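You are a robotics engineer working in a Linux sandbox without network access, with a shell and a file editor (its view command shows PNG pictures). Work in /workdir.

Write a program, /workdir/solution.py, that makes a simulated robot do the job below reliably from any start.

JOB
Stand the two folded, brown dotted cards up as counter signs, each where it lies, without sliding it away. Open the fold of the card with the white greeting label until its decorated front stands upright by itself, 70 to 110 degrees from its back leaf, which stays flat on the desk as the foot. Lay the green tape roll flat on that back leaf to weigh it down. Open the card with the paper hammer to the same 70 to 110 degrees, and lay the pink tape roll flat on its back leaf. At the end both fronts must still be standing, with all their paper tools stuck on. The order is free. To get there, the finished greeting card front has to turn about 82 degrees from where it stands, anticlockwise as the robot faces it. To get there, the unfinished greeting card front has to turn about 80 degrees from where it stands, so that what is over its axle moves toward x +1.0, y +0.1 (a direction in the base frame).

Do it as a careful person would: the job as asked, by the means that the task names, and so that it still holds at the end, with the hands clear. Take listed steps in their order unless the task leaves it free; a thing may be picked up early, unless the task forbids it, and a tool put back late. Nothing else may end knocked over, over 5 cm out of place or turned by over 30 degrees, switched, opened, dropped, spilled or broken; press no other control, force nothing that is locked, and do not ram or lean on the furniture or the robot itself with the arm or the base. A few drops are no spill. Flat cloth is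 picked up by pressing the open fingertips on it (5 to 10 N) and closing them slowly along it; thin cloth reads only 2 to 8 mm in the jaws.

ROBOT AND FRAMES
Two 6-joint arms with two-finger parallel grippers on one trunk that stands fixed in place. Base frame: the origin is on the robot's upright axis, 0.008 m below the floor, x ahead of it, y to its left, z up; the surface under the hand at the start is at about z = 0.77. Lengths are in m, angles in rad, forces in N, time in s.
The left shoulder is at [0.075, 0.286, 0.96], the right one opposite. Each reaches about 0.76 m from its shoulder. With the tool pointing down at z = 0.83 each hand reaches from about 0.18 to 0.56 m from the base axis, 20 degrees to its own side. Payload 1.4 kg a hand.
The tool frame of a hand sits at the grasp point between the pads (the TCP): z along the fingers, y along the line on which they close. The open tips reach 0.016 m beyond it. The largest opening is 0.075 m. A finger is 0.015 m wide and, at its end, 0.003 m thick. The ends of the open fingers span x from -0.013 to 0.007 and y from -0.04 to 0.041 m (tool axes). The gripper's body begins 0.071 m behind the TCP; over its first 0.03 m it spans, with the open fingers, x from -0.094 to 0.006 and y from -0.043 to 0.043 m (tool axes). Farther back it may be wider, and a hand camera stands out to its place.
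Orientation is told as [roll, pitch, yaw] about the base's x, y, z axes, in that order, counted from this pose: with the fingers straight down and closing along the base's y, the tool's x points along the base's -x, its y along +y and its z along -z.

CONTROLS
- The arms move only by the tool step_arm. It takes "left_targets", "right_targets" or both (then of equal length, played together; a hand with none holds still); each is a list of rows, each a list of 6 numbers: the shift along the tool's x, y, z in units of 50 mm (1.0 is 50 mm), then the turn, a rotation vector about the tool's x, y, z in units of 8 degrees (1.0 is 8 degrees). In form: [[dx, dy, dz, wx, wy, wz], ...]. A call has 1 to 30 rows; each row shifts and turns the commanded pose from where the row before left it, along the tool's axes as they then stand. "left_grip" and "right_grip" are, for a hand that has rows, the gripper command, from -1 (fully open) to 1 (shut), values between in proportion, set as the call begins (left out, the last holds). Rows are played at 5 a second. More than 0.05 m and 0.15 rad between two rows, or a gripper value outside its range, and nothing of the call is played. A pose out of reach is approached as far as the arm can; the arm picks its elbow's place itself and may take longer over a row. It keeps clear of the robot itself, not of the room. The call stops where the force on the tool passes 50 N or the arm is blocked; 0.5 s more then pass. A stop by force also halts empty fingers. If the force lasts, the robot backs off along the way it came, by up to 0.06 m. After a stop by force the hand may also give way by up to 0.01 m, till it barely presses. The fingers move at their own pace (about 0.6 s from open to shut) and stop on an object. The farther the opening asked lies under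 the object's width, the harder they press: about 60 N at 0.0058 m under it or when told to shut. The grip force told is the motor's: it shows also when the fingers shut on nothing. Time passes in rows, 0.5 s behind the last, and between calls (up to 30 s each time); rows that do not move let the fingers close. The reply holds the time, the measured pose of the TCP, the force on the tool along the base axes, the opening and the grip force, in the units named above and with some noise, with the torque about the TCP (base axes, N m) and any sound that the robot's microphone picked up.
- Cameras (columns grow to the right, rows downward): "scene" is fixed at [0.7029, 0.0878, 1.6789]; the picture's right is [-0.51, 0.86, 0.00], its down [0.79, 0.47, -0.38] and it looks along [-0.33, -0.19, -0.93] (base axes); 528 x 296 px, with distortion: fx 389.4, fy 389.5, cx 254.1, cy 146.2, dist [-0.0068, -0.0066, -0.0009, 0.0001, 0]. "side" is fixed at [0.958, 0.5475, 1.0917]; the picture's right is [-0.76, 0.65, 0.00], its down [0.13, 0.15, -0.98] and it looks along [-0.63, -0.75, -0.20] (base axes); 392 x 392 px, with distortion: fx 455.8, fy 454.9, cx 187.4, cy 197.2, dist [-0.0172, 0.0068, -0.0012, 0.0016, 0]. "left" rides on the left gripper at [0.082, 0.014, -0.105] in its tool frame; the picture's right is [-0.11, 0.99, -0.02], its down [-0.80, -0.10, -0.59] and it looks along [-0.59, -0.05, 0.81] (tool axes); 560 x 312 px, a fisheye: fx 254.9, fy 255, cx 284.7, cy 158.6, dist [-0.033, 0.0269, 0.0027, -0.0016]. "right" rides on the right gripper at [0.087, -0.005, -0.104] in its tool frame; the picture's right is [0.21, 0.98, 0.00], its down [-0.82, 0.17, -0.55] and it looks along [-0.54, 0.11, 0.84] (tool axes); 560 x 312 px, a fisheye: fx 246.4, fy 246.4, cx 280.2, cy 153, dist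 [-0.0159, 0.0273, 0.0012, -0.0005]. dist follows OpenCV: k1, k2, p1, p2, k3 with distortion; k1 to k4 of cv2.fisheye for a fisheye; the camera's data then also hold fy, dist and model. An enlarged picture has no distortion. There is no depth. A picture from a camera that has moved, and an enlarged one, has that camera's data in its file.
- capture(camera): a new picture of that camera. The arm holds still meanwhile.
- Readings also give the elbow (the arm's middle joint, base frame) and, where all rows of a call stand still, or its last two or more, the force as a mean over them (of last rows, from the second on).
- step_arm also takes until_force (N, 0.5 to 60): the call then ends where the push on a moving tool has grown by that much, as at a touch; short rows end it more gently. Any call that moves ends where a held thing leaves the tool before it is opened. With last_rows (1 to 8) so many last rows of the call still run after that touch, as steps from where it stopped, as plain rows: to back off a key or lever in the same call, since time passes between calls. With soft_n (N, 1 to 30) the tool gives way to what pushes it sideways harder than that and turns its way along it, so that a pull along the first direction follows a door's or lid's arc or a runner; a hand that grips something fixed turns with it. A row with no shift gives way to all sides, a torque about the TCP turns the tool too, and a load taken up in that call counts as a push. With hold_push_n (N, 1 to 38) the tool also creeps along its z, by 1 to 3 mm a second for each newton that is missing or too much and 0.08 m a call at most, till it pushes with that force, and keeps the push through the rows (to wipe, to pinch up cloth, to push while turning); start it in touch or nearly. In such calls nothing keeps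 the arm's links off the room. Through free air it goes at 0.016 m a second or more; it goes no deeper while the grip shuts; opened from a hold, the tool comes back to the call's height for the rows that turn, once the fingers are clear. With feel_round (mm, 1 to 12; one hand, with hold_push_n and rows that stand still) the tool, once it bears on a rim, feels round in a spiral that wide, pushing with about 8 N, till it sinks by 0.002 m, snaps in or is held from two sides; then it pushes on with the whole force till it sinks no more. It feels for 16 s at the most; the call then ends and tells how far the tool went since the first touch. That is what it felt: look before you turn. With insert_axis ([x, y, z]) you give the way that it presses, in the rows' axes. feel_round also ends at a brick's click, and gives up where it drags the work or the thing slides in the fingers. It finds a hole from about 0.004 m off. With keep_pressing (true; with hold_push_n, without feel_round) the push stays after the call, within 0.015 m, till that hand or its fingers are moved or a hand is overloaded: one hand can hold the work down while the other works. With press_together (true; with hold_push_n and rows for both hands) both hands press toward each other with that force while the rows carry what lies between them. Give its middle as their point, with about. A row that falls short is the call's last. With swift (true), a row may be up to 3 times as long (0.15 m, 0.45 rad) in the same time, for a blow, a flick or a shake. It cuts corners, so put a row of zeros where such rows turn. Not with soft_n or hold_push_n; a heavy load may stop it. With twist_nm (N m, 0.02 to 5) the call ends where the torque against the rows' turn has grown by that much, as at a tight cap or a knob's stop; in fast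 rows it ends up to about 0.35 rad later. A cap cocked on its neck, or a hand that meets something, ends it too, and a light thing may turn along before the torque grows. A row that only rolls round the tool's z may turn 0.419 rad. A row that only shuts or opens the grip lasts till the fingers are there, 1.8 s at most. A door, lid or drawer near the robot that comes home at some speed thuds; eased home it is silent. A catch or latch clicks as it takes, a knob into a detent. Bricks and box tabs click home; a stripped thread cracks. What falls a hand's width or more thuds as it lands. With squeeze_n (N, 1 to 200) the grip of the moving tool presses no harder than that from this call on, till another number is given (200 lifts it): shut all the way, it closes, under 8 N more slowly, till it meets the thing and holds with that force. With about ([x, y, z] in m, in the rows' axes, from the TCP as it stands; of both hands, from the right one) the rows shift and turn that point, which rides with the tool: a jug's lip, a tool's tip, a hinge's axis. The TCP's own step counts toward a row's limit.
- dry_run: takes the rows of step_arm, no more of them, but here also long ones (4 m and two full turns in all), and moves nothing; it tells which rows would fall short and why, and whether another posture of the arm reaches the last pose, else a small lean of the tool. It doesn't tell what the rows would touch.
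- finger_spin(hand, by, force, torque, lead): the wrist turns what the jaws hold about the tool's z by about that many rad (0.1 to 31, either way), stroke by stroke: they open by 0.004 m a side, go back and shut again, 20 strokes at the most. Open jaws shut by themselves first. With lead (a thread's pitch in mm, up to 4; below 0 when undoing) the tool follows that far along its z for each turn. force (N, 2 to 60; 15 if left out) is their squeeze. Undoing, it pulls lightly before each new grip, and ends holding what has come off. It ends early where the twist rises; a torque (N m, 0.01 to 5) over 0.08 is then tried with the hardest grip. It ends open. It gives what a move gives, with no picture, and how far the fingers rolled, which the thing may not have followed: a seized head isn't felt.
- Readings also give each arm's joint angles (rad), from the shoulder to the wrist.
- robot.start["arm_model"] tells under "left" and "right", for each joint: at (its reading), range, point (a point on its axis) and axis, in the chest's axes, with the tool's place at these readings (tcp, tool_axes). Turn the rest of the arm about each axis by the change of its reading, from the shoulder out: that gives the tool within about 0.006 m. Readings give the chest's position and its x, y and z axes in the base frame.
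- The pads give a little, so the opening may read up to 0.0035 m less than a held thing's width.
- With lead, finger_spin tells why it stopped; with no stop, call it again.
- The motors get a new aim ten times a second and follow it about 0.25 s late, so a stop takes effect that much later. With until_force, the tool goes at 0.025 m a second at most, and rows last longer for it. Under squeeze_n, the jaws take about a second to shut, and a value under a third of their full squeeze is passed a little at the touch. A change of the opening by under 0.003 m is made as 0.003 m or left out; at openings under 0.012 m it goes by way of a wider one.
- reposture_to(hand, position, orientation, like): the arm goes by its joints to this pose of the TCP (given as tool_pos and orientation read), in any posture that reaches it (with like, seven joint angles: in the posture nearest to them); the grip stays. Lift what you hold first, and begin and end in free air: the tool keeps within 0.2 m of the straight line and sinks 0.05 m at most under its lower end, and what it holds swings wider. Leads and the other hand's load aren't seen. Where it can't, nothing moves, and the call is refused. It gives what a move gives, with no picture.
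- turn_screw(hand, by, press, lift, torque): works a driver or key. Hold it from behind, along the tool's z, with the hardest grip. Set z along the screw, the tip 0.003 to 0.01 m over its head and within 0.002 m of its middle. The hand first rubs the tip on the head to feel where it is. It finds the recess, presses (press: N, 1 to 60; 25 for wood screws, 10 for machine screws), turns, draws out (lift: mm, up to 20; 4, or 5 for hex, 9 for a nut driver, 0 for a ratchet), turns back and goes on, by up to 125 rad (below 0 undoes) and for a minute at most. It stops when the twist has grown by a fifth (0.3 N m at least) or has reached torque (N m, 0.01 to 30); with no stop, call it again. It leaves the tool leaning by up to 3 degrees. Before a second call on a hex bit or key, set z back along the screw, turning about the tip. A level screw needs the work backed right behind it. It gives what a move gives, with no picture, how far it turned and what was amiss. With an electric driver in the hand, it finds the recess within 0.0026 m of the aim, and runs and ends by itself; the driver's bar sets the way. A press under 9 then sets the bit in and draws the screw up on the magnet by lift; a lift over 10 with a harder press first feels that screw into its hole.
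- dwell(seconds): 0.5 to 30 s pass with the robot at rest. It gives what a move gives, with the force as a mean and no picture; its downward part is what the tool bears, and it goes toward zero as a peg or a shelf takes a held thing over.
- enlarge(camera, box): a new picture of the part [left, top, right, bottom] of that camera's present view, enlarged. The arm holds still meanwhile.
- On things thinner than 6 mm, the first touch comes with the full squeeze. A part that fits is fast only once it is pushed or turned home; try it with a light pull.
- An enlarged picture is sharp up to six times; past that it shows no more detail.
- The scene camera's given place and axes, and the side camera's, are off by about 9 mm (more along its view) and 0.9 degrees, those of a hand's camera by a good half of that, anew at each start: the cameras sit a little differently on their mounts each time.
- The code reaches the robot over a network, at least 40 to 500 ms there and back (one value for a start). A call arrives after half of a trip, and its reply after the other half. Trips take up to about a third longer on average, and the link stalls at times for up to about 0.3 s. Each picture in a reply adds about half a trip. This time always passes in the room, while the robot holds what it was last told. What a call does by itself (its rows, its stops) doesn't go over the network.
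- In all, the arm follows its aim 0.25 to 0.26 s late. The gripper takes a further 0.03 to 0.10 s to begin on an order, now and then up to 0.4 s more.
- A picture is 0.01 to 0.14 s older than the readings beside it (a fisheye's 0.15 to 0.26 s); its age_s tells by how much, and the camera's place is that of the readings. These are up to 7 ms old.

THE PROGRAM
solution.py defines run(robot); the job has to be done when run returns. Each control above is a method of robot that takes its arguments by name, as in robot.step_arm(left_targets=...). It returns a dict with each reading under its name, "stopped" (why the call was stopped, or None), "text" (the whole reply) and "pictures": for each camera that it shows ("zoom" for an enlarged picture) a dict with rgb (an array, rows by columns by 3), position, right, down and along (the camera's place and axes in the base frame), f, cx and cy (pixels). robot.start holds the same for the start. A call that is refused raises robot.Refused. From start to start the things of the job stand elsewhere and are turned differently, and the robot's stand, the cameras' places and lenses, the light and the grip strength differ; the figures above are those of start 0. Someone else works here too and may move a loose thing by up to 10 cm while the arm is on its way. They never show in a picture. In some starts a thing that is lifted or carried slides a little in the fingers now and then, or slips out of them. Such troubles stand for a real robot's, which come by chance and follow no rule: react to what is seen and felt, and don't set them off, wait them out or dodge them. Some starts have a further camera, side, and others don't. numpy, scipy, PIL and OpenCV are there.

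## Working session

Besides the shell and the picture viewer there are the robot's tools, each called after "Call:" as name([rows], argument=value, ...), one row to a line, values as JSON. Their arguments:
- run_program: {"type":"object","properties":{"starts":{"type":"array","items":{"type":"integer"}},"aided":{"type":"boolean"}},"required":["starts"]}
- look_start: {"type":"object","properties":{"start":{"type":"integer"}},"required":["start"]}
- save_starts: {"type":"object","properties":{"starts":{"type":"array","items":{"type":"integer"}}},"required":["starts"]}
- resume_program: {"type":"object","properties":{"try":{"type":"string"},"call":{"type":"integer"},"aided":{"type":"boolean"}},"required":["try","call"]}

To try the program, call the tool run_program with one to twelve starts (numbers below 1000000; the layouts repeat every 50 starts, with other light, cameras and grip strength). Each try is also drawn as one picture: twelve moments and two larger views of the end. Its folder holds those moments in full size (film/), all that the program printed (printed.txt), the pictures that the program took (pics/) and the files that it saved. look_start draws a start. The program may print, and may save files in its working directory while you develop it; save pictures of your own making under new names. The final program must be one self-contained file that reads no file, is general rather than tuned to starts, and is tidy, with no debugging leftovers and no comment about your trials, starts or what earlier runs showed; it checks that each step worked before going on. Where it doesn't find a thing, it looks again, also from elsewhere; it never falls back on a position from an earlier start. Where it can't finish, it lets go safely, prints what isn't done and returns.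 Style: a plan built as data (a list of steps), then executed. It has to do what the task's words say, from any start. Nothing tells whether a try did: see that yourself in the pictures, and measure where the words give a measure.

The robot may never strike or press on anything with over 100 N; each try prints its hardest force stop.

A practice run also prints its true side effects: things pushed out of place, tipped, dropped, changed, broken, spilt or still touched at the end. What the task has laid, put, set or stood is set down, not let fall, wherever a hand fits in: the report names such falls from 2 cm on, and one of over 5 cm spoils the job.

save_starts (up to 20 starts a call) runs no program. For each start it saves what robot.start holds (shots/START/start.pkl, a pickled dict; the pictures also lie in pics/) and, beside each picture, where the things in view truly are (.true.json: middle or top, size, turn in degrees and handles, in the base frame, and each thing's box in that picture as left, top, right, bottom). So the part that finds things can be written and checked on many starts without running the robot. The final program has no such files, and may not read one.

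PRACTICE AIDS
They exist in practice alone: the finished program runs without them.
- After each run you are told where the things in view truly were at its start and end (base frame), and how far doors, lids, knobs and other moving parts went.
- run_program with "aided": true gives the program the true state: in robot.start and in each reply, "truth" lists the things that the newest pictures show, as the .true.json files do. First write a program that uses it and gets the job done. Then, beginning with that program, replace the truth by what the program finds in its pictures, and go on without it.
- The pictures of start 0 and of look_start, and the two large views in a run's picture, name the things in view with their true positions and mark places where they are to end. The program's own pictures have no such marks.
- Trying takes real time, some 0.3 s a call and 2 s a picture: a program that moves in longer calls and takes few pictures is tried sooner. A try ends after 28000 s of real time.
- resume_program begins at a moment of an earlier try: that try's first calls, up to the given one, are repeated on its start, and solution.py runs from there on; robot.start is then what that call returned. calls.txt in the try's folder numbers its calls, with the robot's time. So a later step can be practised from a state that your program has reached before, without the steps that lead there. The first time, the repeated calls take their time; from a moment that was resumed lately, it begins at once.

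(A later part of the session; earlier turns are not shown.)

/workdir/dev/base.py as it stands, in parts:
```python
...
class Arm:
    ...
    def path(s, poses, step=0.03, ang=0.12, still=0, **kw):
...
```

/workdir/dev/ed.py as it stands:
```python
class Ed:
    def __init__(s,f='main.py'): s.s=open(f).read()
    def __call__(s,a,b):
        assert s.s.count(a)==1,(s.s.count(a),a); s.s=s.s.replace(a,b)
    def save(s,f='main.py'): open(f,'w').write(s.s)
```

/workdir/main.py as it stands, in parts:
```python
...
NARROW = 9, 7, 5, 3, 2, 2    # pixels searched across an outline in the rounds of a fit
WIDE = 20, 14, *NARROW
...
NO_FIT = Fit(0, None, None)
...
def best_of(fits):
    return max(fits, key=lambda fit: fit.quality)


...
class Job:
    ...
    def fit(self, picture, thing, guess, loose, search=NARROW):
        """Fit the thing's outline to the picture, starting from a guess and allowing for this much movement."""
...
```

```bash
cd /workdir && python3 - <<'E'
import sys; sys.path.insert(0,'dev')
from ed import Ed
r=Ed()
r("""            nudged = self.fit(picture, thing, guess, thing.NUDGED) if thing.known else NO_FIT
            moved = best_of(self.fit(picture, thing, guess, thing.MOVED, search) for search in (NARROW, WIDE))
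""","""            nudged, moved = (best_of(self.fit(picture, thing, guess, loose, search) for search in (NARROW, WIDE))
                             for loose in (thing.NUDGED, thing.MOVED))
""")
r.save()
E
python3 dev/bench.py main.py | cut -c1-170
```

```text
006_start3 fail 3 moved 0 min 0.91 shut err 0.4 size err 0.6 True
007_start4 fail 0 moved 1 min 0.94 shut err 0.4 size err 0.9 True
008_start19 fail 0 moved 0 min 0.83 shut err 0.8 size err 0.5 True
runs/014_start13 early [-1.   0.4 -0.   0.2 -0.   0.3  0.2  0.3]
016_start66 fail 0 moved 0 min 0.87 shut err 0.4 size err 1.7 True
runs/019_start57 early [-4.   0.1 -2.5 -0.2 -0.8  0.1 -0.5  0.1 -0. ]
runs/020_start101 early [-1.2  0.6 -0.   0.5 -0.3  0.2 -0.1  0.1]
runs/020_start104 early [-0.3  0.9 -0.1  0.4 -0.4  0.3 -0.2  0.1]
020_start116 fail 0 moved 0 min 0.89 shut err 0.4 size err 1.3 True
depth err 0.06 +- 0.34 max 1.3 max surprise [18. 19. 22. 25. 34. 34.] calib [31. 32. 35. 37. 39. 45.] [0.94 0.95 0.95 0.95 0.95]
53 runs 1814 looks; fail 3 moved 1.0 matched 0.9757 <.9: 106 surprise 1.70 rms open: early 0.34 shut 0.22 open 0.35
```

```bash
cd /workdir && python3 - <<'E'
import sys; sys.path.insert(0,'dev')
from ed import Ed
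r=Ed()
r("nudged.quality + 0.2 else","nudged.quality + 0.2 * thing.known else")
r.save()
E
python3 dev/bench.py main.py runs/019_start57 | tail -3 | cut -c1-170; cp main.py dev/main_v8.py; sed -n 1,46p main.py; awk '/    def fit\(/,/    def view/' main.py; awk '/    def back_off/,0' main.py; python3 -m pyflakes main.py 2>&1 | head; awk 'length>128' main.py
```

```text
019_start57 fail 0 moved 0 min 0.86 shut err 0.3 size err 0.7 True
depth err 0.18 +- 0.09 max 0.4 max surprise [2. 3. 3. 3. 4. 4.] calib [10.] [0.95]
1 runs 36 looks; fail 0 moved 0.0 matched 0.9681 <.9: 4 surprise 1.08 rms open: early 0.39 shut 0.15 open 0.71
"""Stand two folded cards up as counter signs and weigh their feet down with tape rolls.

The shut jaws go into a card's fold, one finger pins the foot and the other pushes the front up as
the jaws open; a second, deeper pass brings it upright. The places of the things and the errors of
the arms' readings are estimated together from outlines in the hand cameras' pictures.
"""
from collections import namedtuple
from contextlib import suppress
from itertools import product

import cv2
import numpy as np
from scipy.spatial.transform import Rotation

PLAN = [
    ('survey',),
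    ('stand', 'hammer card'),
    ('stand', 'label card'),
    ('weigh', 'label card', 'green roll'),
    ('weigh', 'hammer card', 'pink roll'),
]
ATTEMPTS = {'survey': 3, 'stand': 6, 'weigh': 6}
PASSES = 4                   # the plan is gone through again until every step is found done

UP = np.array([0.0, 0.0, 1.0])
TOOL_DOWN = np.diag([-1.0, 1.0, -1.0])
OPEN = 0.075                 # widest opening of the jaws
EMPTY = 0.005                # shut jaws that read less hold nothing
TIP = 0.016                  # fingertips beyond the TCP
CELL = 0.002                 # cell of a top view
NARROW = 9, 7, 5, 3, 2, 2    # pixels searched across an outline in the rounds of a fit
WIDE = 20, 14, *NARROW
PRESS = 0.007                # a pinning fingertip is aimed this far under the foot
CARRY = 0.028                # gap under a carried roll
ROUGH_DESK = 0.77, [0.02]    # the desk's height before it is measured, and how far off that may be
TRUNK = (0.165, 0.46, 0.865)  # front, half width and top of the arms' platform
LAG_FORTH = np.radians([0.25, 0.70, 0.75, 0.35, 0.40, 0.45])   # how far the joints trail their command
LAG_BACK = np.radians([0.25, 0.85, 0.25, 0.65, 0.30, 0.40])

Fit = namedtuple('Fit', 'quality mean cov')
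NO_FIT = Fit(0, None, None)


class Mishap(Exception):
    """A step did not go as intended."""

    def fit(self, picture, thing, guess, loose, search=NARROW):
        """Fit the thing's outline to the picture, starting from a guess and allowing for this much movement."""
        arm, estimate = self.arm, self.estimate
        keys, own, desk = [*arm.keys, thing, 'desk'], estimate.index[thing], estimate.index['desk'][0]
        x, prior = estimate.mean, estimate.loosened(thing, loose)

        def pixels_of(spots, x):
            return picture.project(thing.points(x[own], x[desk], spots), arm.camera(x))

        spots = thing.outline(guess, self.desk, picture.pose[0])[0][0]
        target = picture.project(thing.points(guess, self.desk, spots))
        for _ in range(3):
            x, cov = estimate.improve(x, prior, keys, lambda x: (pixels_of(spots, x) - target).ravel(), 8)
        for reach in search:
            spots, colours = thing.outline(x[own], x[desk], arm.camera(x)[0])
            pixels = pixels_of(spots, x)
            shown = picture.shows(pixels[0])
            if shown.mean() < 0.3:
                return NO_FIT
            target, normal, found = picture.find_edges(pixels[:, shown], colours[shown], reach)
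            if found.mean() < 0.4:
                return NO_FIT

            def residual(x):
                return ((pixels_of(spots[0][shown], x) - target) * normal).sum(1)[found]

            x, cov = estimate.improve(x, prior, keys, residual, 1.0, reach / 3)
        matched = (np.abs(residual(x)) < 1.2).sum() / shown.sum()
        surprise = (x - estimate.mean) @ np.linalg.solve(prior, x - estimate.mean)
        return Fit(matched - surprise / 200 - (surprise > 40), x, cov)

    def adopt(self, picture, fit):
        """Keep a fit if it is good. Tells whether it is."""
        if fit.quality < 0.7:
            return False
        self.estimate.mean, self.estimate.cov, picture.pose = fit.mean, fit.cov, self.arm.camera(fit.mean)
        return True

    def guesses(self, picture, thing, middle, half):
        others = [other for other in self.things.values()
                  if other is not thing and other.known and type(other) is type(thing) is Card]
        return [(place, values) for place, values in thing.guesses(picture, middle, half)
                if all(np.linalg.norm(place - other.middle) > 0.09 for other in others)]

    def measure(self, picture, thing, near=None):
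        """Update a thing from a hand picture, also if it has moved. Tells whether it was seen."""
        def guesses():
            if thing.known:
                yield thing.values
                yield thing.complete(picture, thing.values)
            yield from (values for _, values in self.guesses(picture, thing, thing.middle if near is None else near, 0.2))

        best = NO_FIT
        for guess in guesses():
            if not thing.known:
                self.estimate.reset(thing, guess, thing.UNKNOWN)
            nudged, moved = (best_of(self.fit(picture, thing, guess, loose, search) for search in (NARROW, WIDE))
                             for loose in (thing.NUDGED, thing.MOVED))
            best = best_of([best, moved if moved.quality > nudged.quality + 0.2 * thing.known else nudged])
            if best.quality > 0.88:
                break
        seen = self.adopt(picture, best)
        thing.known |= seen
        return seen

    def view(self, place, distance=0.27, elevation=55, swing=0, roll=None, card=None):
    def back_off(self):
        """Put down what is held, and draw the hand back and up."""
        arm = self.arm
        if arm.load is not None:
            with suppress(Mishap):
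                self.set_down()
        arm.load = None
        position, axes = arm.pose(arm.aim)
        if position[2] < self.desk + 0.1:
            if abs(axes[2, 1]) < 0.5:
                arm.play([arm.aim], width=OPEN if arm.width > EMPTY else 0)
                arm.line([(position + 0.03 * UP, axes)], 0.008)
            else:
                arm.line([(position + 0.01 * UP, axes), (position + 0.01 * UP - 0.08 * axes[:, 2], axes)], 0.008)

    def carry_out(self, action, *names):
        """Do a step until its check holds. Tells whether it does."""
        things = [self.things[name] for name in names]
        for remaining in range(ATTEMPTS[action], -1, -1):
            try:
                if getattr(self, action + '_done')(*things):
                    return True
                if remaining:
                    self.acted = True
                    getattr(self, action)(*things)
            except Mishap as mishap:
                print(action, *names, '-', mishap)
                try:
                    self.back_off()
                except Mishap as second:
                    print('backing off -', second)
        return False


def run(robot):
    job = Job(robot)
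    undone = PLAN[1:]
    if job.carry_out(*PLAN[0]) or job.arms[0].calibrated:
        for _ in range(PASSES):
            job.acted = False
            undone = [step for step in PLAN[1:] if not job.carry_out(*step)]
            if not job.acted:
                break
    try:
        job.park()
    except Mishap as mishap:
        print('parking -', mishap)
    for step in undone:
        print('not done:', *step)
python3.13: No module named pyflakes
        options = [(abs(tilt - 40) / 10 + (yaw / 40) ** 2 + np.hypot(along, more) * 70, tilt, along, card.depth / 2 + 0.004 + more, yaw)
```

```bash
cd /workdir && python3 - <<'E'
import sys; sys.path.insert(0,'dev')
from ed import Ed
r=Ed()
r("np.hypot(along, more) * 70, tilt, along, card.depth / 2 + 0.004 + more, yaw)\n                   for tilt, along, more, yaw\n","np.hypot(along, more) * 70,\n                    tilt, along, card.depth / 2 + 0.004 + more, yaw) for tilt, along, more, yaw\n")
r("TRUNK = (0.165, 0.46, 0.865)  #","TRUNK = 0.165, 0.46, 0.865   #")
r.save()
E
cp main.py dev/main_v8.py; cp main.py solution.py; python3 -c "import solution"
```

```text
(no output)
```

Call:
run_program(starts=[20,21,22,23,24,25,26,27,28,29])

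```text
start 20: the program ran to its end; ended at 280 s after 132 calls; force stops 0; side effects: none; picture: runs/021_start20/film.png
truly, at the start (base frame, m): finished greeting card front middle [0.504, 0.066, 0.76], turned to 7.8 degrees (shut 0.0, open 120.0); green paper tape roll middle [0.286, -0.03, 0.76], turned -130.0 degrees; finished greeting card middle [0.503, 0.065, 0.752], turned -6.0 degrees; unfinished greeting card front middle [0.556, -0.134, 0.762], turned to 10.0 degrees (shut 0.0, open 120.0); pink paper tape roll middle [0.321, -0.17, 0.76], turned -6.0 degrees; unfinished greeting card middle [0.555, -0.135, 0.753], turned -83.0 degrees; white tag scrap middle [0.355, 0.428, 0.752], turned -54.0 degrees; paper spirit level middle [0.46, -0.122, 0.753], turned -82.0 degrees; circle punch lever middle [0.46, 0.497, 0.796], turned to -0.0 degrees (shut 0.0, open 18.0); red paper screwdriver middle [0.546, -0.135, 0.765], turned -83.0 degrees; circle punch middle [0.461, 0.497, 0.77], turned -92.0 degrees; blue paper pliers middle [0.547, -0.184, 0.766], turned -83.0 degrees; tag hole punch lever middle [0.463, 0.587, 0.796], turned to -0.0 degrees (shut 0.0, open 18.0); grey paper spanner middle [0.531, -0.092, 0.767], turned -83.0 degrees; tag hole punch middle [0.464, 0.587, 0.77], turned -92.0 degrees; paper hammer middle [0.551, -0.09, 0.763], turned -83.0 degrees
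truly, at the end (base frame, m): 
truly, parts that move: finished greeting card front turns from 0 (shut) to 120 (open) degrees: 7.8 at the start, 7.8 to 88.8 on the way, 88.8 at the end; unfinished greeting card front turns from 0 (shut) to 120 (open) degrees: 10 at the start, 10 to 93.2 on the way, 92.9 at the end; circle punch lever turns from 0 (shut) to 18 (open) degrees: -0 at the start, -0 to -0 on the way, -0 at the end; tag hole punch lever turns from 0 (shut) to 18 (open) degrees: -0 at the start, -0 to -0 on the way, -0 at the end; copper ink pad lid turns from 0 (shut) to 178 (open) degrees: -0 at the start, -0 to -0 on the way, -0 at the end

start 21: the program ran to its end; ended at 277 s after 138 calls; force stops 0; side effects: none; picture: runs/021_start21/film.png
truly, at the start (base frame, m): finished greeting card front middle [0.568, 0.134, 0.764], turned to 7.8 degrees (shut 0.0, open 120.0); green paper tape roll middle [0.371, 0.23, 0.763], turned -6.0 degrees; finished greeting card middle [0.568, 0.134, 0.756], turned -2.0 degrees; unfinished greeting card front middle [0.632, -0.062, 0.766], turned to 10.0 degrees (shut 0.0, open 120.0); pink paper tape roll middle [0.272, -0.063, 0.763], turned -168.0 degrees; unfinished greeting card middle [0.631, -0.063, 0.756], turned -80.0 degrees; long-nosed paper pliers middle [0.515, 0.135, 0.765], turned -2.0 degrees; glued greeting label middle [0.562, 0.15, 0.762], turned 15.0 degrees; paper clamp middle [0.559, 0.121, 0.767], turned -2.0 degrees; paper spirit level middle [0.535, -0.056, 0.756], turned -78.0 degrees; glued yellow paper screwdriver middle [0.604, 0.145, 0.763], turned -2.0 degrees; red paper pliers middle [0.619, 0.119, 0.767], turned -2.0 degrees; blue card panel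 middle [0.615, 0.36, 0.756], turned -92.0 degrees; white tag scrap middle [0.51, 0.476, 0.756], turned -99.0 degrees; red paper screwdriver middle [0.622, -0.063, 0.769], turned -80.0 degrees; press crank middle [0.661, 0.425, 0.871], turned to 0.0 degrees (shut 0.0, open 360.0)
truly, at the end (base frame, m): finished greeting card front middle [0.565, 0.199, 0.809], turned to 90.6 degrees (shut 0.0, open 120.0); green paper tape roll middle [0.56, 0.146, 0.764], turned 5.0 degrees; finished greeting card middle [0.564, 0.146, 0.756], turned -2.0 degrees; unfinished greeting card front middle [0.687, -0.052, 0.809], turned to 90.8 degrees (shut 0.0, open 120.0); pink paper tape roll middle [0.628, -0.062, 0.764], turned 137.0 degrees; unfinished greeting card middle [0.634, -0.061, 0.756], turned -80.0 degrees; narrow white card scrap middle [0.468, -0.454, 0.756], turned -85.0 degrees; circle punch lever middle [0.499, 0.562, 0.8], turned to -0.0 degrees (shut 0.0, open 18.0); circle punch middle [0.5, 0.562, 0.774], turned -88.0 degrees; tag hole punch lever middle [0.496, 0.652, 0.8], turned to -0.0 degrees (shut 0.0, open 18.0); white tag scrap middle [0.51, 0.476, 0.756], turned -99.0 degrees; happy birthday stamp block middle [0.546, -0.405, 0.77], turned -140.0 degrees; tag hole punch middle [0.497, 0.652, 0.774], turned -88.0 degrees; copper ink pad lid middle [0.545, -0.572, 0.771], turned to -0.0 degrees (shut 0.0, open 178.0); happy birthday cling stamp middle [0.546, -0.405, 0.758], turned -140.0 degrees; copper ink pad middle [0.546, -0.572, 0.763], turned -88.0 degrees
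truly, parts that move: finished greeting card front turns from 0 (shut) to 120 (open) degrees: 7.8 at the start, 7.8 to 90.9 on the way, 90.6 at the end; unfinished greeting card front turns from 0 (shut) to 120 (open) degrees: 10 at the start, 10 to 92 on the way, 90.8 at the end; press crank turns from 0 (shut) to 360 (open) degrees: 0 at the start, 0 to 0 on the way, 0 at the end; circle punch lever turns from 0 (shut) to 18 (open) degrees: -0 at the start, -0 to -0 on the way, -0 at the end; tag hole punch lever turns from 0 (shut) to 18 (open) degrees: -0 at the start, -0 to -0 on the way, -0 at the end; copper ink pad lid turns from 0 (shut) to 178 (open) degrees: -0 at the start, -0 to -0 on the way, -0 at the end

start 22: the program ran to its end; ended at 270 s after 133 calls; force stops 0; side effects: none; picture: runs/021_start22/film.png
truly, at the start (base frame, m): finished greeting card front middle [0.575, 0.093, 0.767], turned to 7.8 degrees (shut 0.0, open 120.0); green paper tape roll middle [0.36, 0.113, 0.766], turned 40.0 degrees; finished greeting card middle [0.575, 0.093, 0.759], turned -8.0 degrees; unfinished greeting card front middle [0.621, -0.108, 0.769], turned to 10.0 degrees (shut 0.0, open 120.0); pink paper tape roll middle [0.286, -0.108, 0.766], turned -11.0 degrees; unfinished greeting card middle [0.621, -0.108, 0.759], turned -85.0 degrees; paper spirit level middle [0.526, -0.093, 0.759], turned -83.0 degrees; long-nosed paper pliers middle [0.522, 0.098, 0.768], turned -8.0 degrees; paper clamp middle [0.565, 0.08, 0.77], turned -8.0 degrees; glued greeting label middle [0.571, 0.109, 0.765], turned 10.0 degrees; red paper screwdriver middle [0.611, -0.108, 0.772], turned -85.0 degrees; grey paper spanner middle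 [0.597, -0.065, 0.774], turned -85.0 degrees; blue paper pliers middle [0.61, -0.158, 0.773], turned -85.0 degrees; glued yellow paper screwdriver middle [0.611, 0.101, 0.766], turned -8.0 degrees; paper hammer middle [0.617, -0.063, 0.77], turned -85.0 degrees; red paper pliers middle [0.624, 0.073, 0.77], turned -8.0 degrees
truly, at the end (base frame, m): finished greeting card front middle [0.578, 0.149, 0.812], turned to 89.4 degrees (shut 0.0, open 120.0); green paper tape roll middle [0.575, 0.092, 0.767], turned 55.0 degrees; finished greeting card middle [0.572, 0.097, 0.759], turned -6.0 degrees; unfinished greeting card front middle [0.678, -0.102, 0.812], turned to 91.0 degrees (shut 0.0, open 120.0); pink paper tape roll middle [0.624, -0.107, 0.767], turned -63.0 degrees; unfinished greeting card middle [0.625, -0.107, 0.759], turned -85.0 degrees; narrow white card scrap middle [0.423, -0.484, 0.759], turned -91.0 degrees; copper ink pad lid middle [0.49, -0.608, 0.774], turned to -0.0 degrees (shut 0.0, open 178.0); happy birthday stamp block middle [0.507, -0.451, 0.773], turned -78.0 degrees; copper ink pad middle [0.491, -0.608, 0.766], turned -94.0 degrees; circle punch lever middle [0.544, 0.526, 0.803], turned to -0.0 degrees (shut 0.0, open 18.0); happy birthday cling stamp middle [0.507, -0.451, 0.761], turned -78.0 degrees; wide white card scrap middle [0.418, -0.724, 0.759], turned -98.0 degrees; white tag scrap middle [0.51, 0.386, 0.759], turned -53.0 degrees; circle punch middle [0.545, 0.526, 0.777], turned -94.0 degrees; tag hole punch lever middle [0.55, 0.615, 0.803], turned to -0.0 degrees (shut 0.0, open 18.0)
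truly, parts that move: finished greeting card front turns from 0 (shut) to 120 (open) degrees: 7.8 at the start, 7.8 to 89.5 on the way, 89.4 at the end; unfinished greeting card front turns from 0 (shut) to 120 (open) degrees: 10 at the start, 9.6 to 91.3 on the way, 91 at the end; circle punch lever turns from 0 (shut) to 18 (open) degrees: -0 at the start, -0 to -0 on the way, -0 at the end; tag hole punch lever turns from 0 (shut) to 18 (open) degrees: -0 at the start, -0 to -0 on the way, -0 at the end; copper ink pad lid turns from 0 (shut) to 178 (open) degrees: -0 at the start, -0 to -0 on the way, -0 at the end

start 23: the program ran to its end; ended at 307 s after 141 calls; force stops 0; side effects: none; picture: runs/021_start23/film.png
truly, at the start (base frame, m): finished greeting card front middle [0.552, 0.044, 0.76], turned to 7.8 degrees (shut 0.0, open 120.0); green paper tape roll middle [0.409, 0.176, 0.76], turned -26.0 degrees; finished greeting card middle [0.552, 0.043, 0.752], turned -10.0 degrees; unfinished greeting card front middle [0.591, -0.16, 0.762], turned to 10.0 degrees (shut 0.0, open 120.0); pink paper tape roll middle [0.263, -0.171, 0.76], turned 158.0 degrees; unfinished greeting card middle [0.591, -0.16, 0.752], turned -87.0 degrees; long-nosed paper pliers middle [0.5, 0.05, 0.761], turned -10.0 degrees; paper spirit level middle [0.496, -0.141, 0.752], turned -85.0 degrees; paper clamp middle [0.542, 0.031, 0.763], turned -10.0 degrees; glued greeting label middle [0.549, 0.059, 0.758], turned 8.0 degrees; red paper screwdriver middle [0.581, -0.159, 0.765], turned -87.0 degrees; blue paper pliers middle [0.579, -0.209, 0.766], turned -87.0 degrees; grey paper spanner middle [0.569, -0.116, 0.767], turned -87.0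 degrees; glued yellow paper screwdriver middle [0.589, 0.05, 0.759], turned -10.0 degrees; red paper pliers middle [0.601, 0.021, 0.763], turned -10.0 degrees; paper hammer middle [0.589, -0.115, 0.763], turned -87.0 degrees
truly, at the end (base frame, m): finished greeting card front middle [0.557, 0.097, 0.805], turned to 92.6 degrees (shut 0.0, open 120.0); green paper tape roll middle [0.551, 0.036, 0.76], turned 2.0 degrees; finished greeting card middle [0.549, 0.043, 0.752], turned -8.0 degrees; unfinished greeting card front middle [0.645, -0.156, 0.805], turned to 89.7 degrees (shut 0.0, open 120.0); pink paper tape roll middle [0.591, -0.157, 0.76], turned 130.0 degrees; unfinished greeting card middle [0.593, -0.159, 0.752], turned -87.0 degrees; narrow white card scrap middle [0.379, -0.528, 0.752], turned -93.0 degrees; happy birthday stamp block middle [0.455, -0.521, 0.766], turned -94.0 degrees; happy birthday cling stamp middle [0.455, -0.521, 0.755], turned -94.0 degrees; copper ink pad lid middle [0.441, -0.655, 0.767], turned to -0.0 degrees (shut 0.0, open 178.0); copper ink pad middle [0.442, -0.655, 0.759], turned -96.0 degrees; circle punch lever middle [0.538, 0.476, 0.796], turned to -0.0 degrees (shut 0.0, open 18.0); white tag scrap middle [0.474, 0.37, 0.752], turned -142.0 degrees; tag hole punch lever middle [0.546, 0.566, 0.796], turned to -0.0 degrees (shut 0.0, open 18.0); circle punch middle [0.539, 0.476, 0.77], turned -96.0 degrees; wide white card scrap middle [0.366, -0.768, 0.752], turned -100.0 degrees
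truly, parts that move: finished greeting card front turns from 0 (shut) to 120 (open) degrees: 7.8 at the start, 7.8 to 93 on the way, 92.6 at the end; unfinished greeting card front turns from 0 (shut) to 120 (open) degrees: 10 at the start, 10 to 91 on the way, 89.7 at the end; circle punch lever turns from 0 (shut) to 18 (open) degrees: -0 at the start, -0 to -0 on the way, -0 at the end; tag hole punch lever turns from 0 (shut) to 18 (open) degrees: -0 at the start, -0 to -0 on the way, -0 at the end; copper ink pad lid turns from 0 (shut) to 178 (open) degrees: -0 at the start, -0 to -0 on the way, -0 at the end
weigh hammer card pink roll - a thing is not where it was

start 24: the program ran to its end; ended at 300 s after 132 calls; force stops 0; side effects: none; picture: runs/021_start24/film.png
truly, at the start (base frame, m): finished greeting card front middle [0.551, 0.092, 0.77], turned to 7.8 degrees (shut 0.0, open 120.0); green paper tape roll middle [0.273, 0.043, 0.769], turned 95.0 degrees; finished greeting card middle [0.551, 0.091, 0.762], turned -5.0 degrees; unfinished greeting card front middle [0.605, -0.109, 0.772], turned to 10.0 degrees (shut 0.0, open 120.0); pink paper tape roll middle [0.363, -0.123, 0.769], turned -170.0 degrees; unfinished greeting card middle [0.604, -0.109, 0.762], turned -83.0 degrees; paper spirit level middle [0.509, -0.097, 0.762], turned -81.0 degrees; long-nosed paper pliers middle [0.498, 0.095, 0.771], turned -5.0 degrees; glued greeting label middle [0.546, 0.107, 0.768], turned 12.0 degrees; paper clamp middle [0.542, 0.078, 0.773], turned -5.0 degrees; grey paper spanner middle [0.579, -0.066, 0.777], turned -83.0 degrees; red paper screwdriver middle [0.594, -0.109, 0.775], turned -83.0 degrees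; blue paper pliers middle [0.596, -0.158, 0.776], turned -83.0 degrees; paper hammer middle [0.599, -0.064, 0.772], turned -83.0 degrees; glued yellow paper screwdriver middle [0.587, 0.1, 0.769], turned -5.0 degrees; red paper pliers middle [0.601, 0.073, 0.773], turned -5.0 degrees
truly, at the end (base frame, m): finished greeting card front middle [0.556, 0.145, 0.815], turned to 91.1 degrees (shut 0.0, open 120.0); green paper tape roll middle [0.553, 0.088, 0.77], turned 106.0 degrees; finished greeting card middle [0.551, 0.091, 0.762], turned -5.0 degrees; unfinished greeting card front middle [0.658, -0.101, 0.815], turned to 91.6 degrees (shut 0.0, open 120.0); pink paper tape roll middle [0.603, -0.108, 0.77], turned 166.0 degrees; unfinished greeting card middle [0.604, -0.108, 0.762], turned -83.0 degrees; narrow white card scrap middle [0.42, -0.491, 0.762], turned -88.0 degrees; circle punch lever middle [0.505, 0.522, 0.806], turned to -0.0 degrees (shut 0.0, open 18.0); white tag scrap middle [0.488, 0.446, 0.762], turned -102.0 degrees; circle punch middle [0.506, 0.522, 0.78], turned -91.0 degrees; tag hole punch lever middle [0.507, 0.612, 0.806], turned to -0.0 degrees (shut 0.0, open 18.0); happy birthday stamp block middle [0.503, -0.467, 0.776], turned -80.0 degrees; copper ink pad lid middle [0.491, -0.613, 0.777], turned to -0.0 degrees (shut 0.0, open 178.0); happy birthday cling stamp middle [0.503, -0.467, 0.764], turned -80.0 degrees; copper ink pad middle [0.492, -0.613, 0.768], turned -91.0 degrees; tag hole punch middle [0.508, 0.612, 0.78], turned -91.0 degrees
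truly, parts that move: finished greeting card front turns from 0 (shut) to 120 (open) degrees: 7.8 at the start, 7.8 to 91.2 on the way, 91.1 at the end; unfinished greeting card front turns from 0 (shut) to 120 (open) degrees: 10 at the start, 9.9 to 92.1 on the way, 91.6 at the end; circle punch lever turns from 0 (shut) to 18 (open) degrees: -0 at the start, -0 to -0 on the way, -0 at the end; tag hole punch lever turns from 0 (shut) to 18 (open) degrees: -0 at the start, -0 to -0 on the way, -0 at the end; copper ink pad lid turns from 0 (shut) to 178 (open) degrees: -0 at the start, -0 to -0 on the way, -0 at the end

start 25: the program ran to its end; ended at 319 s after 160 calls; force stops 0; side effects: none; picture: runs/021_start25/film.png
truly, at the start (base frame, m): finished greeting card front middle [0.502, 0.113, 0.771], turned to 7.8 degrees (shut 0.0, open 120.0); green paper tape roll middle [0.205, 0.017, 0.77], turned -80.0 degrees; finished greeting card middle [0.502, 0.113, 0.763], turned -3.0 degrees; unfinished greeting card front middle [0.565, -0.084, 0.773], turned to 10.0 degrees (shut 0.0, open 120.0); pink paper tape roll middle [0.267, 0.062, 0.77], turned -168.0 degrees; unfinished greeting card middle [0.564, -0.084, 0.763], turned -80.0 degrees; paper spirit level middle [0.468, -0.077, 0.763], turned -79.0 degrees; long-nosed paper pliers middle [0.449, 0.114, 0.772], turned -3.0 degrees; paper clamp middle [0.493, 0.099, 0.774], turned -3.0 degrees; glued greeting label middle [0.497, 0.129, 0.769], turned 15.0 degrees; grey paper spanner middle [0.537, -0.043, 0.777], turned -80.0 degrees; red paper screwdriver middle [0.554, -0.085, 0.776], turned -80.0 degrees; glued yellow paper screwdriver middle [0.538, 0.124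, 0.77], turned -3.0 degrees; paper hammer middle [0.557, -0.04, 0.773], turned -80.0 degrees; blue paper pliers middle [0.558, -0.134, 0.777], turned -80.0 degrees; red paper pliers middle [0.553, 0.097, 0.774], turned -3.0 degrees
truly, at the end (base frame, m): finished greeting card front middle [0.505, 0.165, 0.816], turned to 90.1 degrees (shut 0.0, open 120.0); green paper tape roll middle [0.501, 0.104, 0.771], turned -99.0 degrees; finished greeting card middle [0.502, 0.113, 0.763], turned -3.0 degrees; unfinished greeting card front middle [0.62, -0.075, 0.816], turned to 93.1 degrees (shut 0.0, open 120.0); pink paper tape roll middle [0.564, -0.085, 0.771], turned 136.0 degrees; unfinished greeting card middle [0.565, -0.084, 0.763], turned -80.0 degrees; circle punch lever middle [0.426, 0.501, 0.807], turned to -0.0 degrees (shut 0.0, open 18.0); white tag scrap middle [0.367, 0.432, 0.763], turned -52.0 degrees; narrow white card scrap middle [0.397, -0.474, 0.763], turned -86.0 degrees; circle punch middle [0.427, 0.501, 0.781], turned -93.0 degrees; tag hole punch lever middle [0.435, 0.631, 0.807], turned to -0.0 degrees (shut 0.0, open 18.0); happy birthday stamp block middle [0.46, -0.431, 0.777], turned -82.0 degrees; tag hole punch middle [0.436, 0.632, 0.781], turned -89.0 degrees; happy birthday cling stamp middle [0.46, -0.431, 0.765], turned -82.0 degrees; copper ink pad lid middle [0.473, -0.593, 0.778], turned to -0.0 degrees (shut 0.0, open 178.0); copper ink pad middle [0.474, -0.593, 0.769], turned -89.0 degrees
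truly, parts that move: finished greeting card front turns from 0 (shut) to 120 (open) degrees: 7.8 at the start, 7.8 to 90.6 on the way, 90.1 at the end; unfinished greeting card front turns from 0 (shut) to 120 (open) degrees: 10 at the start, 10 to 93.4 on the way, 93.1 at the end; circle punch lever turns from 0 (shut) to 18 (open) degrees: -0 at the start, -0 to -0 on the way, -0 at the end; tag hole punch lever turns from 0 (shut) to 18 (open) degrees: -0 at the start, -0 to -0 on the way, -0 at the end; copper ink pad lid turns from 0 (shut) to 178 (open) degrees: -0 at the start, -0 to -0 on the way, -0 at the end
weigh label card green roll - a thing is not where it was

start 26: the program ran to its end; ended at 272 s after 133 calls; force stops 0; side effects: none; picture: runs/021_start26/film.png
truly, at the start (base frame, m): finished greeting card front middle [0.551, 0.06, 0.772], turned to 7.8 degrees (shut 0.0, open 120.0); green paper tape roll middle [0.417, 0.104, 0.772], turned -70.0 degrees; finished greeting card middle [0.551, 0.06, 0.765], turned -8.0 degrees; unfinished greeting card front middle [0.595, -0.142, 0.775], turned to 10.0 degrees (shut 0.0, open 120.0); pink paper tape roll middle [0.342, -0.022, 0.772], turned 128.0 degrees; unfinished greeting card middle [0.595, -0.142, 0.765], turned -86.0 degrees; long-nosed paper pliers middle [0.498, 0.065, 0.774], turned -8.0 degrees; paper spirit level middle [0.5, -0.126, 0.765], turned -84.0 degrees; glued greeting label middle [0.547, 0.076, 0.771], turned 9.0 degrees; paper clamp middle [0.541, 0.047, 0.776], turned -8.0 degrees; red paper screwdriver middle [0.585, -0.142, 0.778], turned -86.0 degrees; grey paper spanner middle [0.571, -0.099, 0.779], turned -86.0 degrees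; glued yellow paper screwdriver middle [0.587, 0.067, 0.772], turned -8.0 degrees; blue paper pliers middle [0.584, -0.191, 0.778], turned -86.0 degrees; paper hammer middle [0.592, -0.097, 0.775], turned -86.0 degrees; red paper pliers middle [0.6, 0.039, 0.775], turned -8.0 degrees
truly, at the end (base frame, m): finished greeting card front middle [0.56, 0.115, 0.817], turned to 98.4 degrees (shut 0.0, open 120.0); green paper tape roll middle [0.555, 0.047, 0.773], turned -36.0 degrees; finished greeting card middle [0.554, 0.055, 0.765], turned -6.0 degrees; unfinished greeting card front middle [0.652, -0.137, 0.818], turned to 92.9 degrees (shut 0.0, open 120.0); pink paper tape roll middle [0.594, -0.142, 0.773], turned 87.0 degrees; unfinished greeting card middle [0.597, -0.141, 0.765], turned -85.0 degrees; narrow white card scrap middle [0.393, -0.516, 0.765], turned -91.0 degrees; happy birthday stamp block middle [0.474, -0.51, 0.779], turned -105.0 degrees; white tag scrap middle [0.448, 0.415, 0.765], turned -137.0 degrees; happy birthday cling stamp middle [0.474, -0.51, 0.767], turned -105.0 degrees; circle punch lever middle [0.516, 0.471, 0.809], turned to -0.0 degrees (shut 0.0, open 18.0); copper ink pad lid middle [0.459, -0.641, 0.78], turned to -0.0 degrees (shut 0.0, open 178.0); copper ink pad middle [0.459, -0.641, 0.771], turned -94.0 degrees; circle punch middle [0.517, 0.471, 0.782], turned -102.0 degrees; tag hole punch lever middle [0.531, 0.582, 0.809], turned to -0.0 degrees (shut 0.0, open 18.0); wide white card scrap middle [0.386, -0.756, 0.765], turned -98.0 degrees
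truly, parts that move: finished greeting card front turns from 0 (shut) to 120 (open) degrees: 7.8 at the start, 7.8 to 98.4 on the way, 98.4 at the end; unfinished greeting card front turns from 0 (shut) to 120 (open) degrees: 10 at the start, 10 to 93.3 on the way, 92.9 at the end; circle punch lever turns from 0 (shut) to 18 (open) degrees: -0 at the start, -0 to -0 on the way, -0 at the end; tag hole punch lever turns from 0 (shut) to 18 (open) degrees: -0 at the start, -0 to -0 on the way, -0 at the end; copper ink pad lid turns from 0 (shut) to 178 (open) degrees: -0 at the start, -0 to -0 on the way, -0 at the end

start 27: the program ran to its end; ended at 264 s after 134 calls; force stops 0; side effects: none; picture: runs/021_start27/film.png
truly, at the start (base frame, m): finished greeting card front middle [0.512, 0.134, 0.764], turned to 7.8 degrees (shut 0.0, open 120.0); green paper tape roll middle [0.206, 0.09, 0.763], turned 158.0 degrees; finished greeting card middle [0.511, 0.134, 0.756], turned -2.0 degrees; unfinished greeting card front middle [0.577, -0.062, 0.766], turned to 10.0 degrees (shut 0.0, open 120.0); pink paper tape roll middle [0.296, 0.046, 0.763], turned 112.0 degrees; unfinished greeting card middle [0.576, -0.062, 0.756], turned -80.0 degrees; white tag scrap middle [0.355, 0.456, 0.756], turned -66.0 degrees; paper spirit level middle [0.48, -0.056, 0.756], turned -78.0 degrees; circle punch lever middle [0.467, 0.54, 0.8], turned to -0.0 degrees (shut 0.0, open 18.0); circle punch middle [0.468, 0.54, 0.774], turned -61.0 degrees; tag hole punch lever middle [0.437, 0.652, 0.8], turned to -0.0 degrees (shut 0.0, open 18.0); red paper screwdriver middle [0.567, -0.063, 0.769], turned -80.0 degrees; grey paper spanner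 middle [0.549, -0.021, 0.771], turned -80.0 degrees; tag hole punch middle [0.438, 0.652, 0.774], turned -88.0 degrees; blue paper pliers middle [0.571, -0.112, 0.77], turned -80.0 degrees; paper hammer middle [0.569, -0.018, 0.767], turned -80.0 degrees
truly, at the end (base frame, m): 
truly, parts that move: finished greeting card front turns from 0 (shut) to 120 (open) degrees: 7.8 at the start, 7.8 to 93.3 on the way, 93.2 at the end; unfinished greeting card front turns from 0 (shut) to 120 (open) degrees: 10 at the start, 9.9 to 93.6 on the way, 93.4 at the end; circle punch lever turns from 0 (shut) to 18 (open) degrees: -0 at the start, -0 to -0 on the way, -0 at the end; tag hole punch lever turns from 0 (shut) to 18 (open) degrees: -0 at the start, -0 to -0 on the way, -0 at the end; press crank turns from 0 (shut) to 360 (open) degrees: 0 at the start, 0 to 0 on the way, 0 at the end

start 28: the program ran to its end; ended at 268 s after 133 calls; force stops 0; side effects: none; picture: runs/021_start28/film.png
truly, at the start (base frame, m): finished greeting card front middle [0.561, 0.117, 0.776], turned to 7.8 degrees (shut 0.0, open 120.0); green paper tape roll middle [0.355, 0.103, 0.775], turned 42.0 degrees; finished greeting card middle [0.561, 0.117, 0.768], turned 1.0 degrees; unfinished greeting card front middle [0.638, -0.075, 0.778], turned to 10.0 degrees (shut 0.0, open 120.0); pink paper tape roll middle [0.423, -0.11, 0.775], turned 74.0 degrees; unfinished greeting card middle [0.637, -0.075, 0.768], turned -76.0 degrees; long-nosed paper pliers middle [0.508, 0.114, 0.777], turned 1.0 degrees; glued greeting label middle [0.554, 0.132, 0.774], turned 19.0 degrees; paper clamp middle [0.553, 0.103, 0.779], turned 1.0 degrees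; paper spirit level middle [0.541, -0.074, 0.768], turned -75.0 degrees; white tag scrap middle [0.441, 0.391, 0.768], turned -80.0 degrees; glued yellow paper screwdriver middle [0.596, 0.131, 0.775], turned 1.0 degrees; red paper pliers middle [0.613, 0.105, 0.779], turned 1.0 degrees; grey paper spanner middle [0.607, -0.036, 0.783], turned -76.0 degrees; red paper screwdriver middle [0.628, -0.076, 0.781], turned -76.0 degrees; blue card panel middle [0.594, 0.346, 0.768], turned -89.0 degrees
truly, at the end (base frame, m): 
truly, parts that move: finished greeting card front turns from 0 (shut) to 120 (open) degrees: 7.8 at the start, 7.6 to 90.8 on the way, 89.6 at the end; unfinished greeting card front turns from 0 (shut) to 120 (open) degrees: 10 at the start, 10 to 92.2 on the way, 91.8 at the end; circle punch lever turns from 0 (shut) to 18 (open) degrees: -0 at the start, -0 to -0 on the way, -0 at the end; tag hole punch lever turns from 0 (shut) to 18 (open) degrees: -0 at the start, -0 to -0 on the way, -0 at the end

start 29: the program ran to its end; ended at 316 s after 142 calls; force stops 0; side effects: none; picture: runs/021_start29/film.png
truly, at the start (base frame, m): finished greeting card front middle [0.551, 0.141, 0.772], turned to 7.8 degrees (shut 0.0, open 120.0); green paper tape roll middle [0.388, 0.069, 0.772], turned 32.0 degrees; finished greeting card middle [0.551, 0.141, 0.764], turned -1.0 degrees; unfinished greeting card front middle [0.621, -0.054, 0.774], turned to 10.0 degrees (shut 0.0, open 120.0); pink paper tape roll middle [0.385, -0.202, 0.772], turned -132.0 degrees; unfinished greeting card middle [0.621, -0.054, 0.765], turned -78.0 degrees; white tag scrap middle [0.415, 0.471, 0.764], turned -55.0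 degrees; circle punch lever middle [0.453, 0.532, 0.808], turned to -0.0 degrees (shut 0.0, open 18.0); circle punch middle [0.454, 0.532, 0.782], turned -101.0 degrees; tag hole punch lever middle [0.463, 0.656, 0.808], turned to -0.0 degrees (shut 0.0, open 18.0); tag hole punch middle [0.464, 0.656, 0.782], turned -87.0 degrees; paper spirit level middle [0.524, -0.05, 0.765], turned -76.0 degrees; press crank middle [0.611, 0.495, 0.879], turned to 0.0 degrees (shut 0.0, open 360.0); red paper screwdriver middle [0.611, -0.055, 0.777], turned -78.0 degrees; blue card panel middle [0.591, 0.368, 0.764], turned -91.0 degrees; grey paper spanner middle [0.592, -0.014, 0.779], turned -78.0 degrees
truly, at the end (base frame, m): finished greeting card front middle [0.546, 0.2, 0.817], turned to 94.4 degrees (shut 0.0, open 120.0); green paper tape roll middle [0.544, 0.144, 0.772], turned 39.0 degrees; finished greeting card middle [0.547, 0.143, 0.764], turned 0.0 degrees; unfinished greeting card front middle [0.678, -0.041, 0.817], turned to 91.1 degrees (shut 0.0, open 120.0); pink paper tape roll middle [0.62, -0.052, 0.772], turned -137.0 degrees; unfinished greeting card middle [0.625, -0.052, 0.765], turned -78.0 degrees; circle punch lever middle [0.453, 0.532, 0.808], turned to -0.0 degrees (shut 0.0, open 18.0); white tag scrap middle [0.415, 0.471, 0.764], turned -55.0 degrees; circle punch middle [0.454, 0.532, 0.782], turned -101.0 degrees; narrow white card scrap middle [0.47, -0.45, 0.764], turned -84.0 degrees; tag hole punch lever middle [0.463, 0.656, 0.808], turned to -0.0 degrees (shut 0.0, open 18.0); tag hole punch middle [0.464, 0.656, 0.782], turned -87.0 degrees; happy birthday stamp block middle [0.528, -0.393, 0.778], turned -95.0 degrees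; happy birthday cling stamp middle [0.528, -0.393, 0.767], turned -95.0 degrees; press crank middle [0.611, 0.495, 0.879], turned to 0.0 degrees (shut 0.0, open 360.0); copper ink pad lid middle [0.551, -0.566, 0.779], turned to -0.0 degrees (shut 0.0, open 178.0)
truly, parts that move: finished greeting card front turns from 0 (shut) to 120 (open) degrees: 7.8 at the start, 7.8 to 94.8 on the way, 94.4 at the end; unfinished greeting card front turns from 0 (shut) to 120 (open) degrees: 10 at the start, 10 to 91.3 on the way, 91.1 at the end; circle punch lever turns from 0 (shut) to 18 (open) degrees: -0 at the start, -0 to -0 on the way, -0 at the end; tag hole punch lever turns from 0 (shut) to 18 (open) degrees: -0 at the start, -0 to -0 on the way, -0 at the end; press crank turns from 0 (shut) to 360 (open) degrees: 0 at the start, 0 to 0 on the way, 0 at the end; copper ink pad lid turns from 0 (shut) to 178 (open) degrees: -0 at the start, -0 to -0 on the way, -0 at the end
weigh label card green roll - a thing is not where it was
```

```bash
cd /workdir; ls runs/021_start20 runs/021_start20/film; ls runs/021_start20/pics | tail -6; python3 - <<'E'
import cv2,glob,numpy as np
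rows=[]
for s in (20,27,28):
    f=sorted(glob.glob('runs/021_start%d/pics/*right.png'%s))[-2:]
    rows.append(np.hstack([cv2.imread(x) for x in f]))
cv2.imwrite('m.png',np.vstack(rows))
ims=[cv2.imread('runs/021_start%d/film.png'%s)[620:980,60:520] for s in range(20,30)]
for s,i in zip(range(20,30),ims): cv2.putText(i,str(s),(5,25),0,.9,(0,255,255),2)
ims+= [ims[0]*0]*2
cv2.imwrite('m2.png',np.vstack([np.hstack(ims[i:i+4]) for i in (0,4,8)]))
E
```

```text
runs/021_start20:
calls.txt
film
film.png
pics
printed.txt
solution.py

runs/021_start20/film:
00_0s.png
01_19s.png
02_45s.png
03_65s.png
04_84s.png
05_104s.png
06_117s.png
07_144s.png
08_170s.png
09_204s.png
10_241s.png
11_280s.png
157_right.json
157_right.png
160_right.json
160_right.png
162_right.json
162_right.png
```

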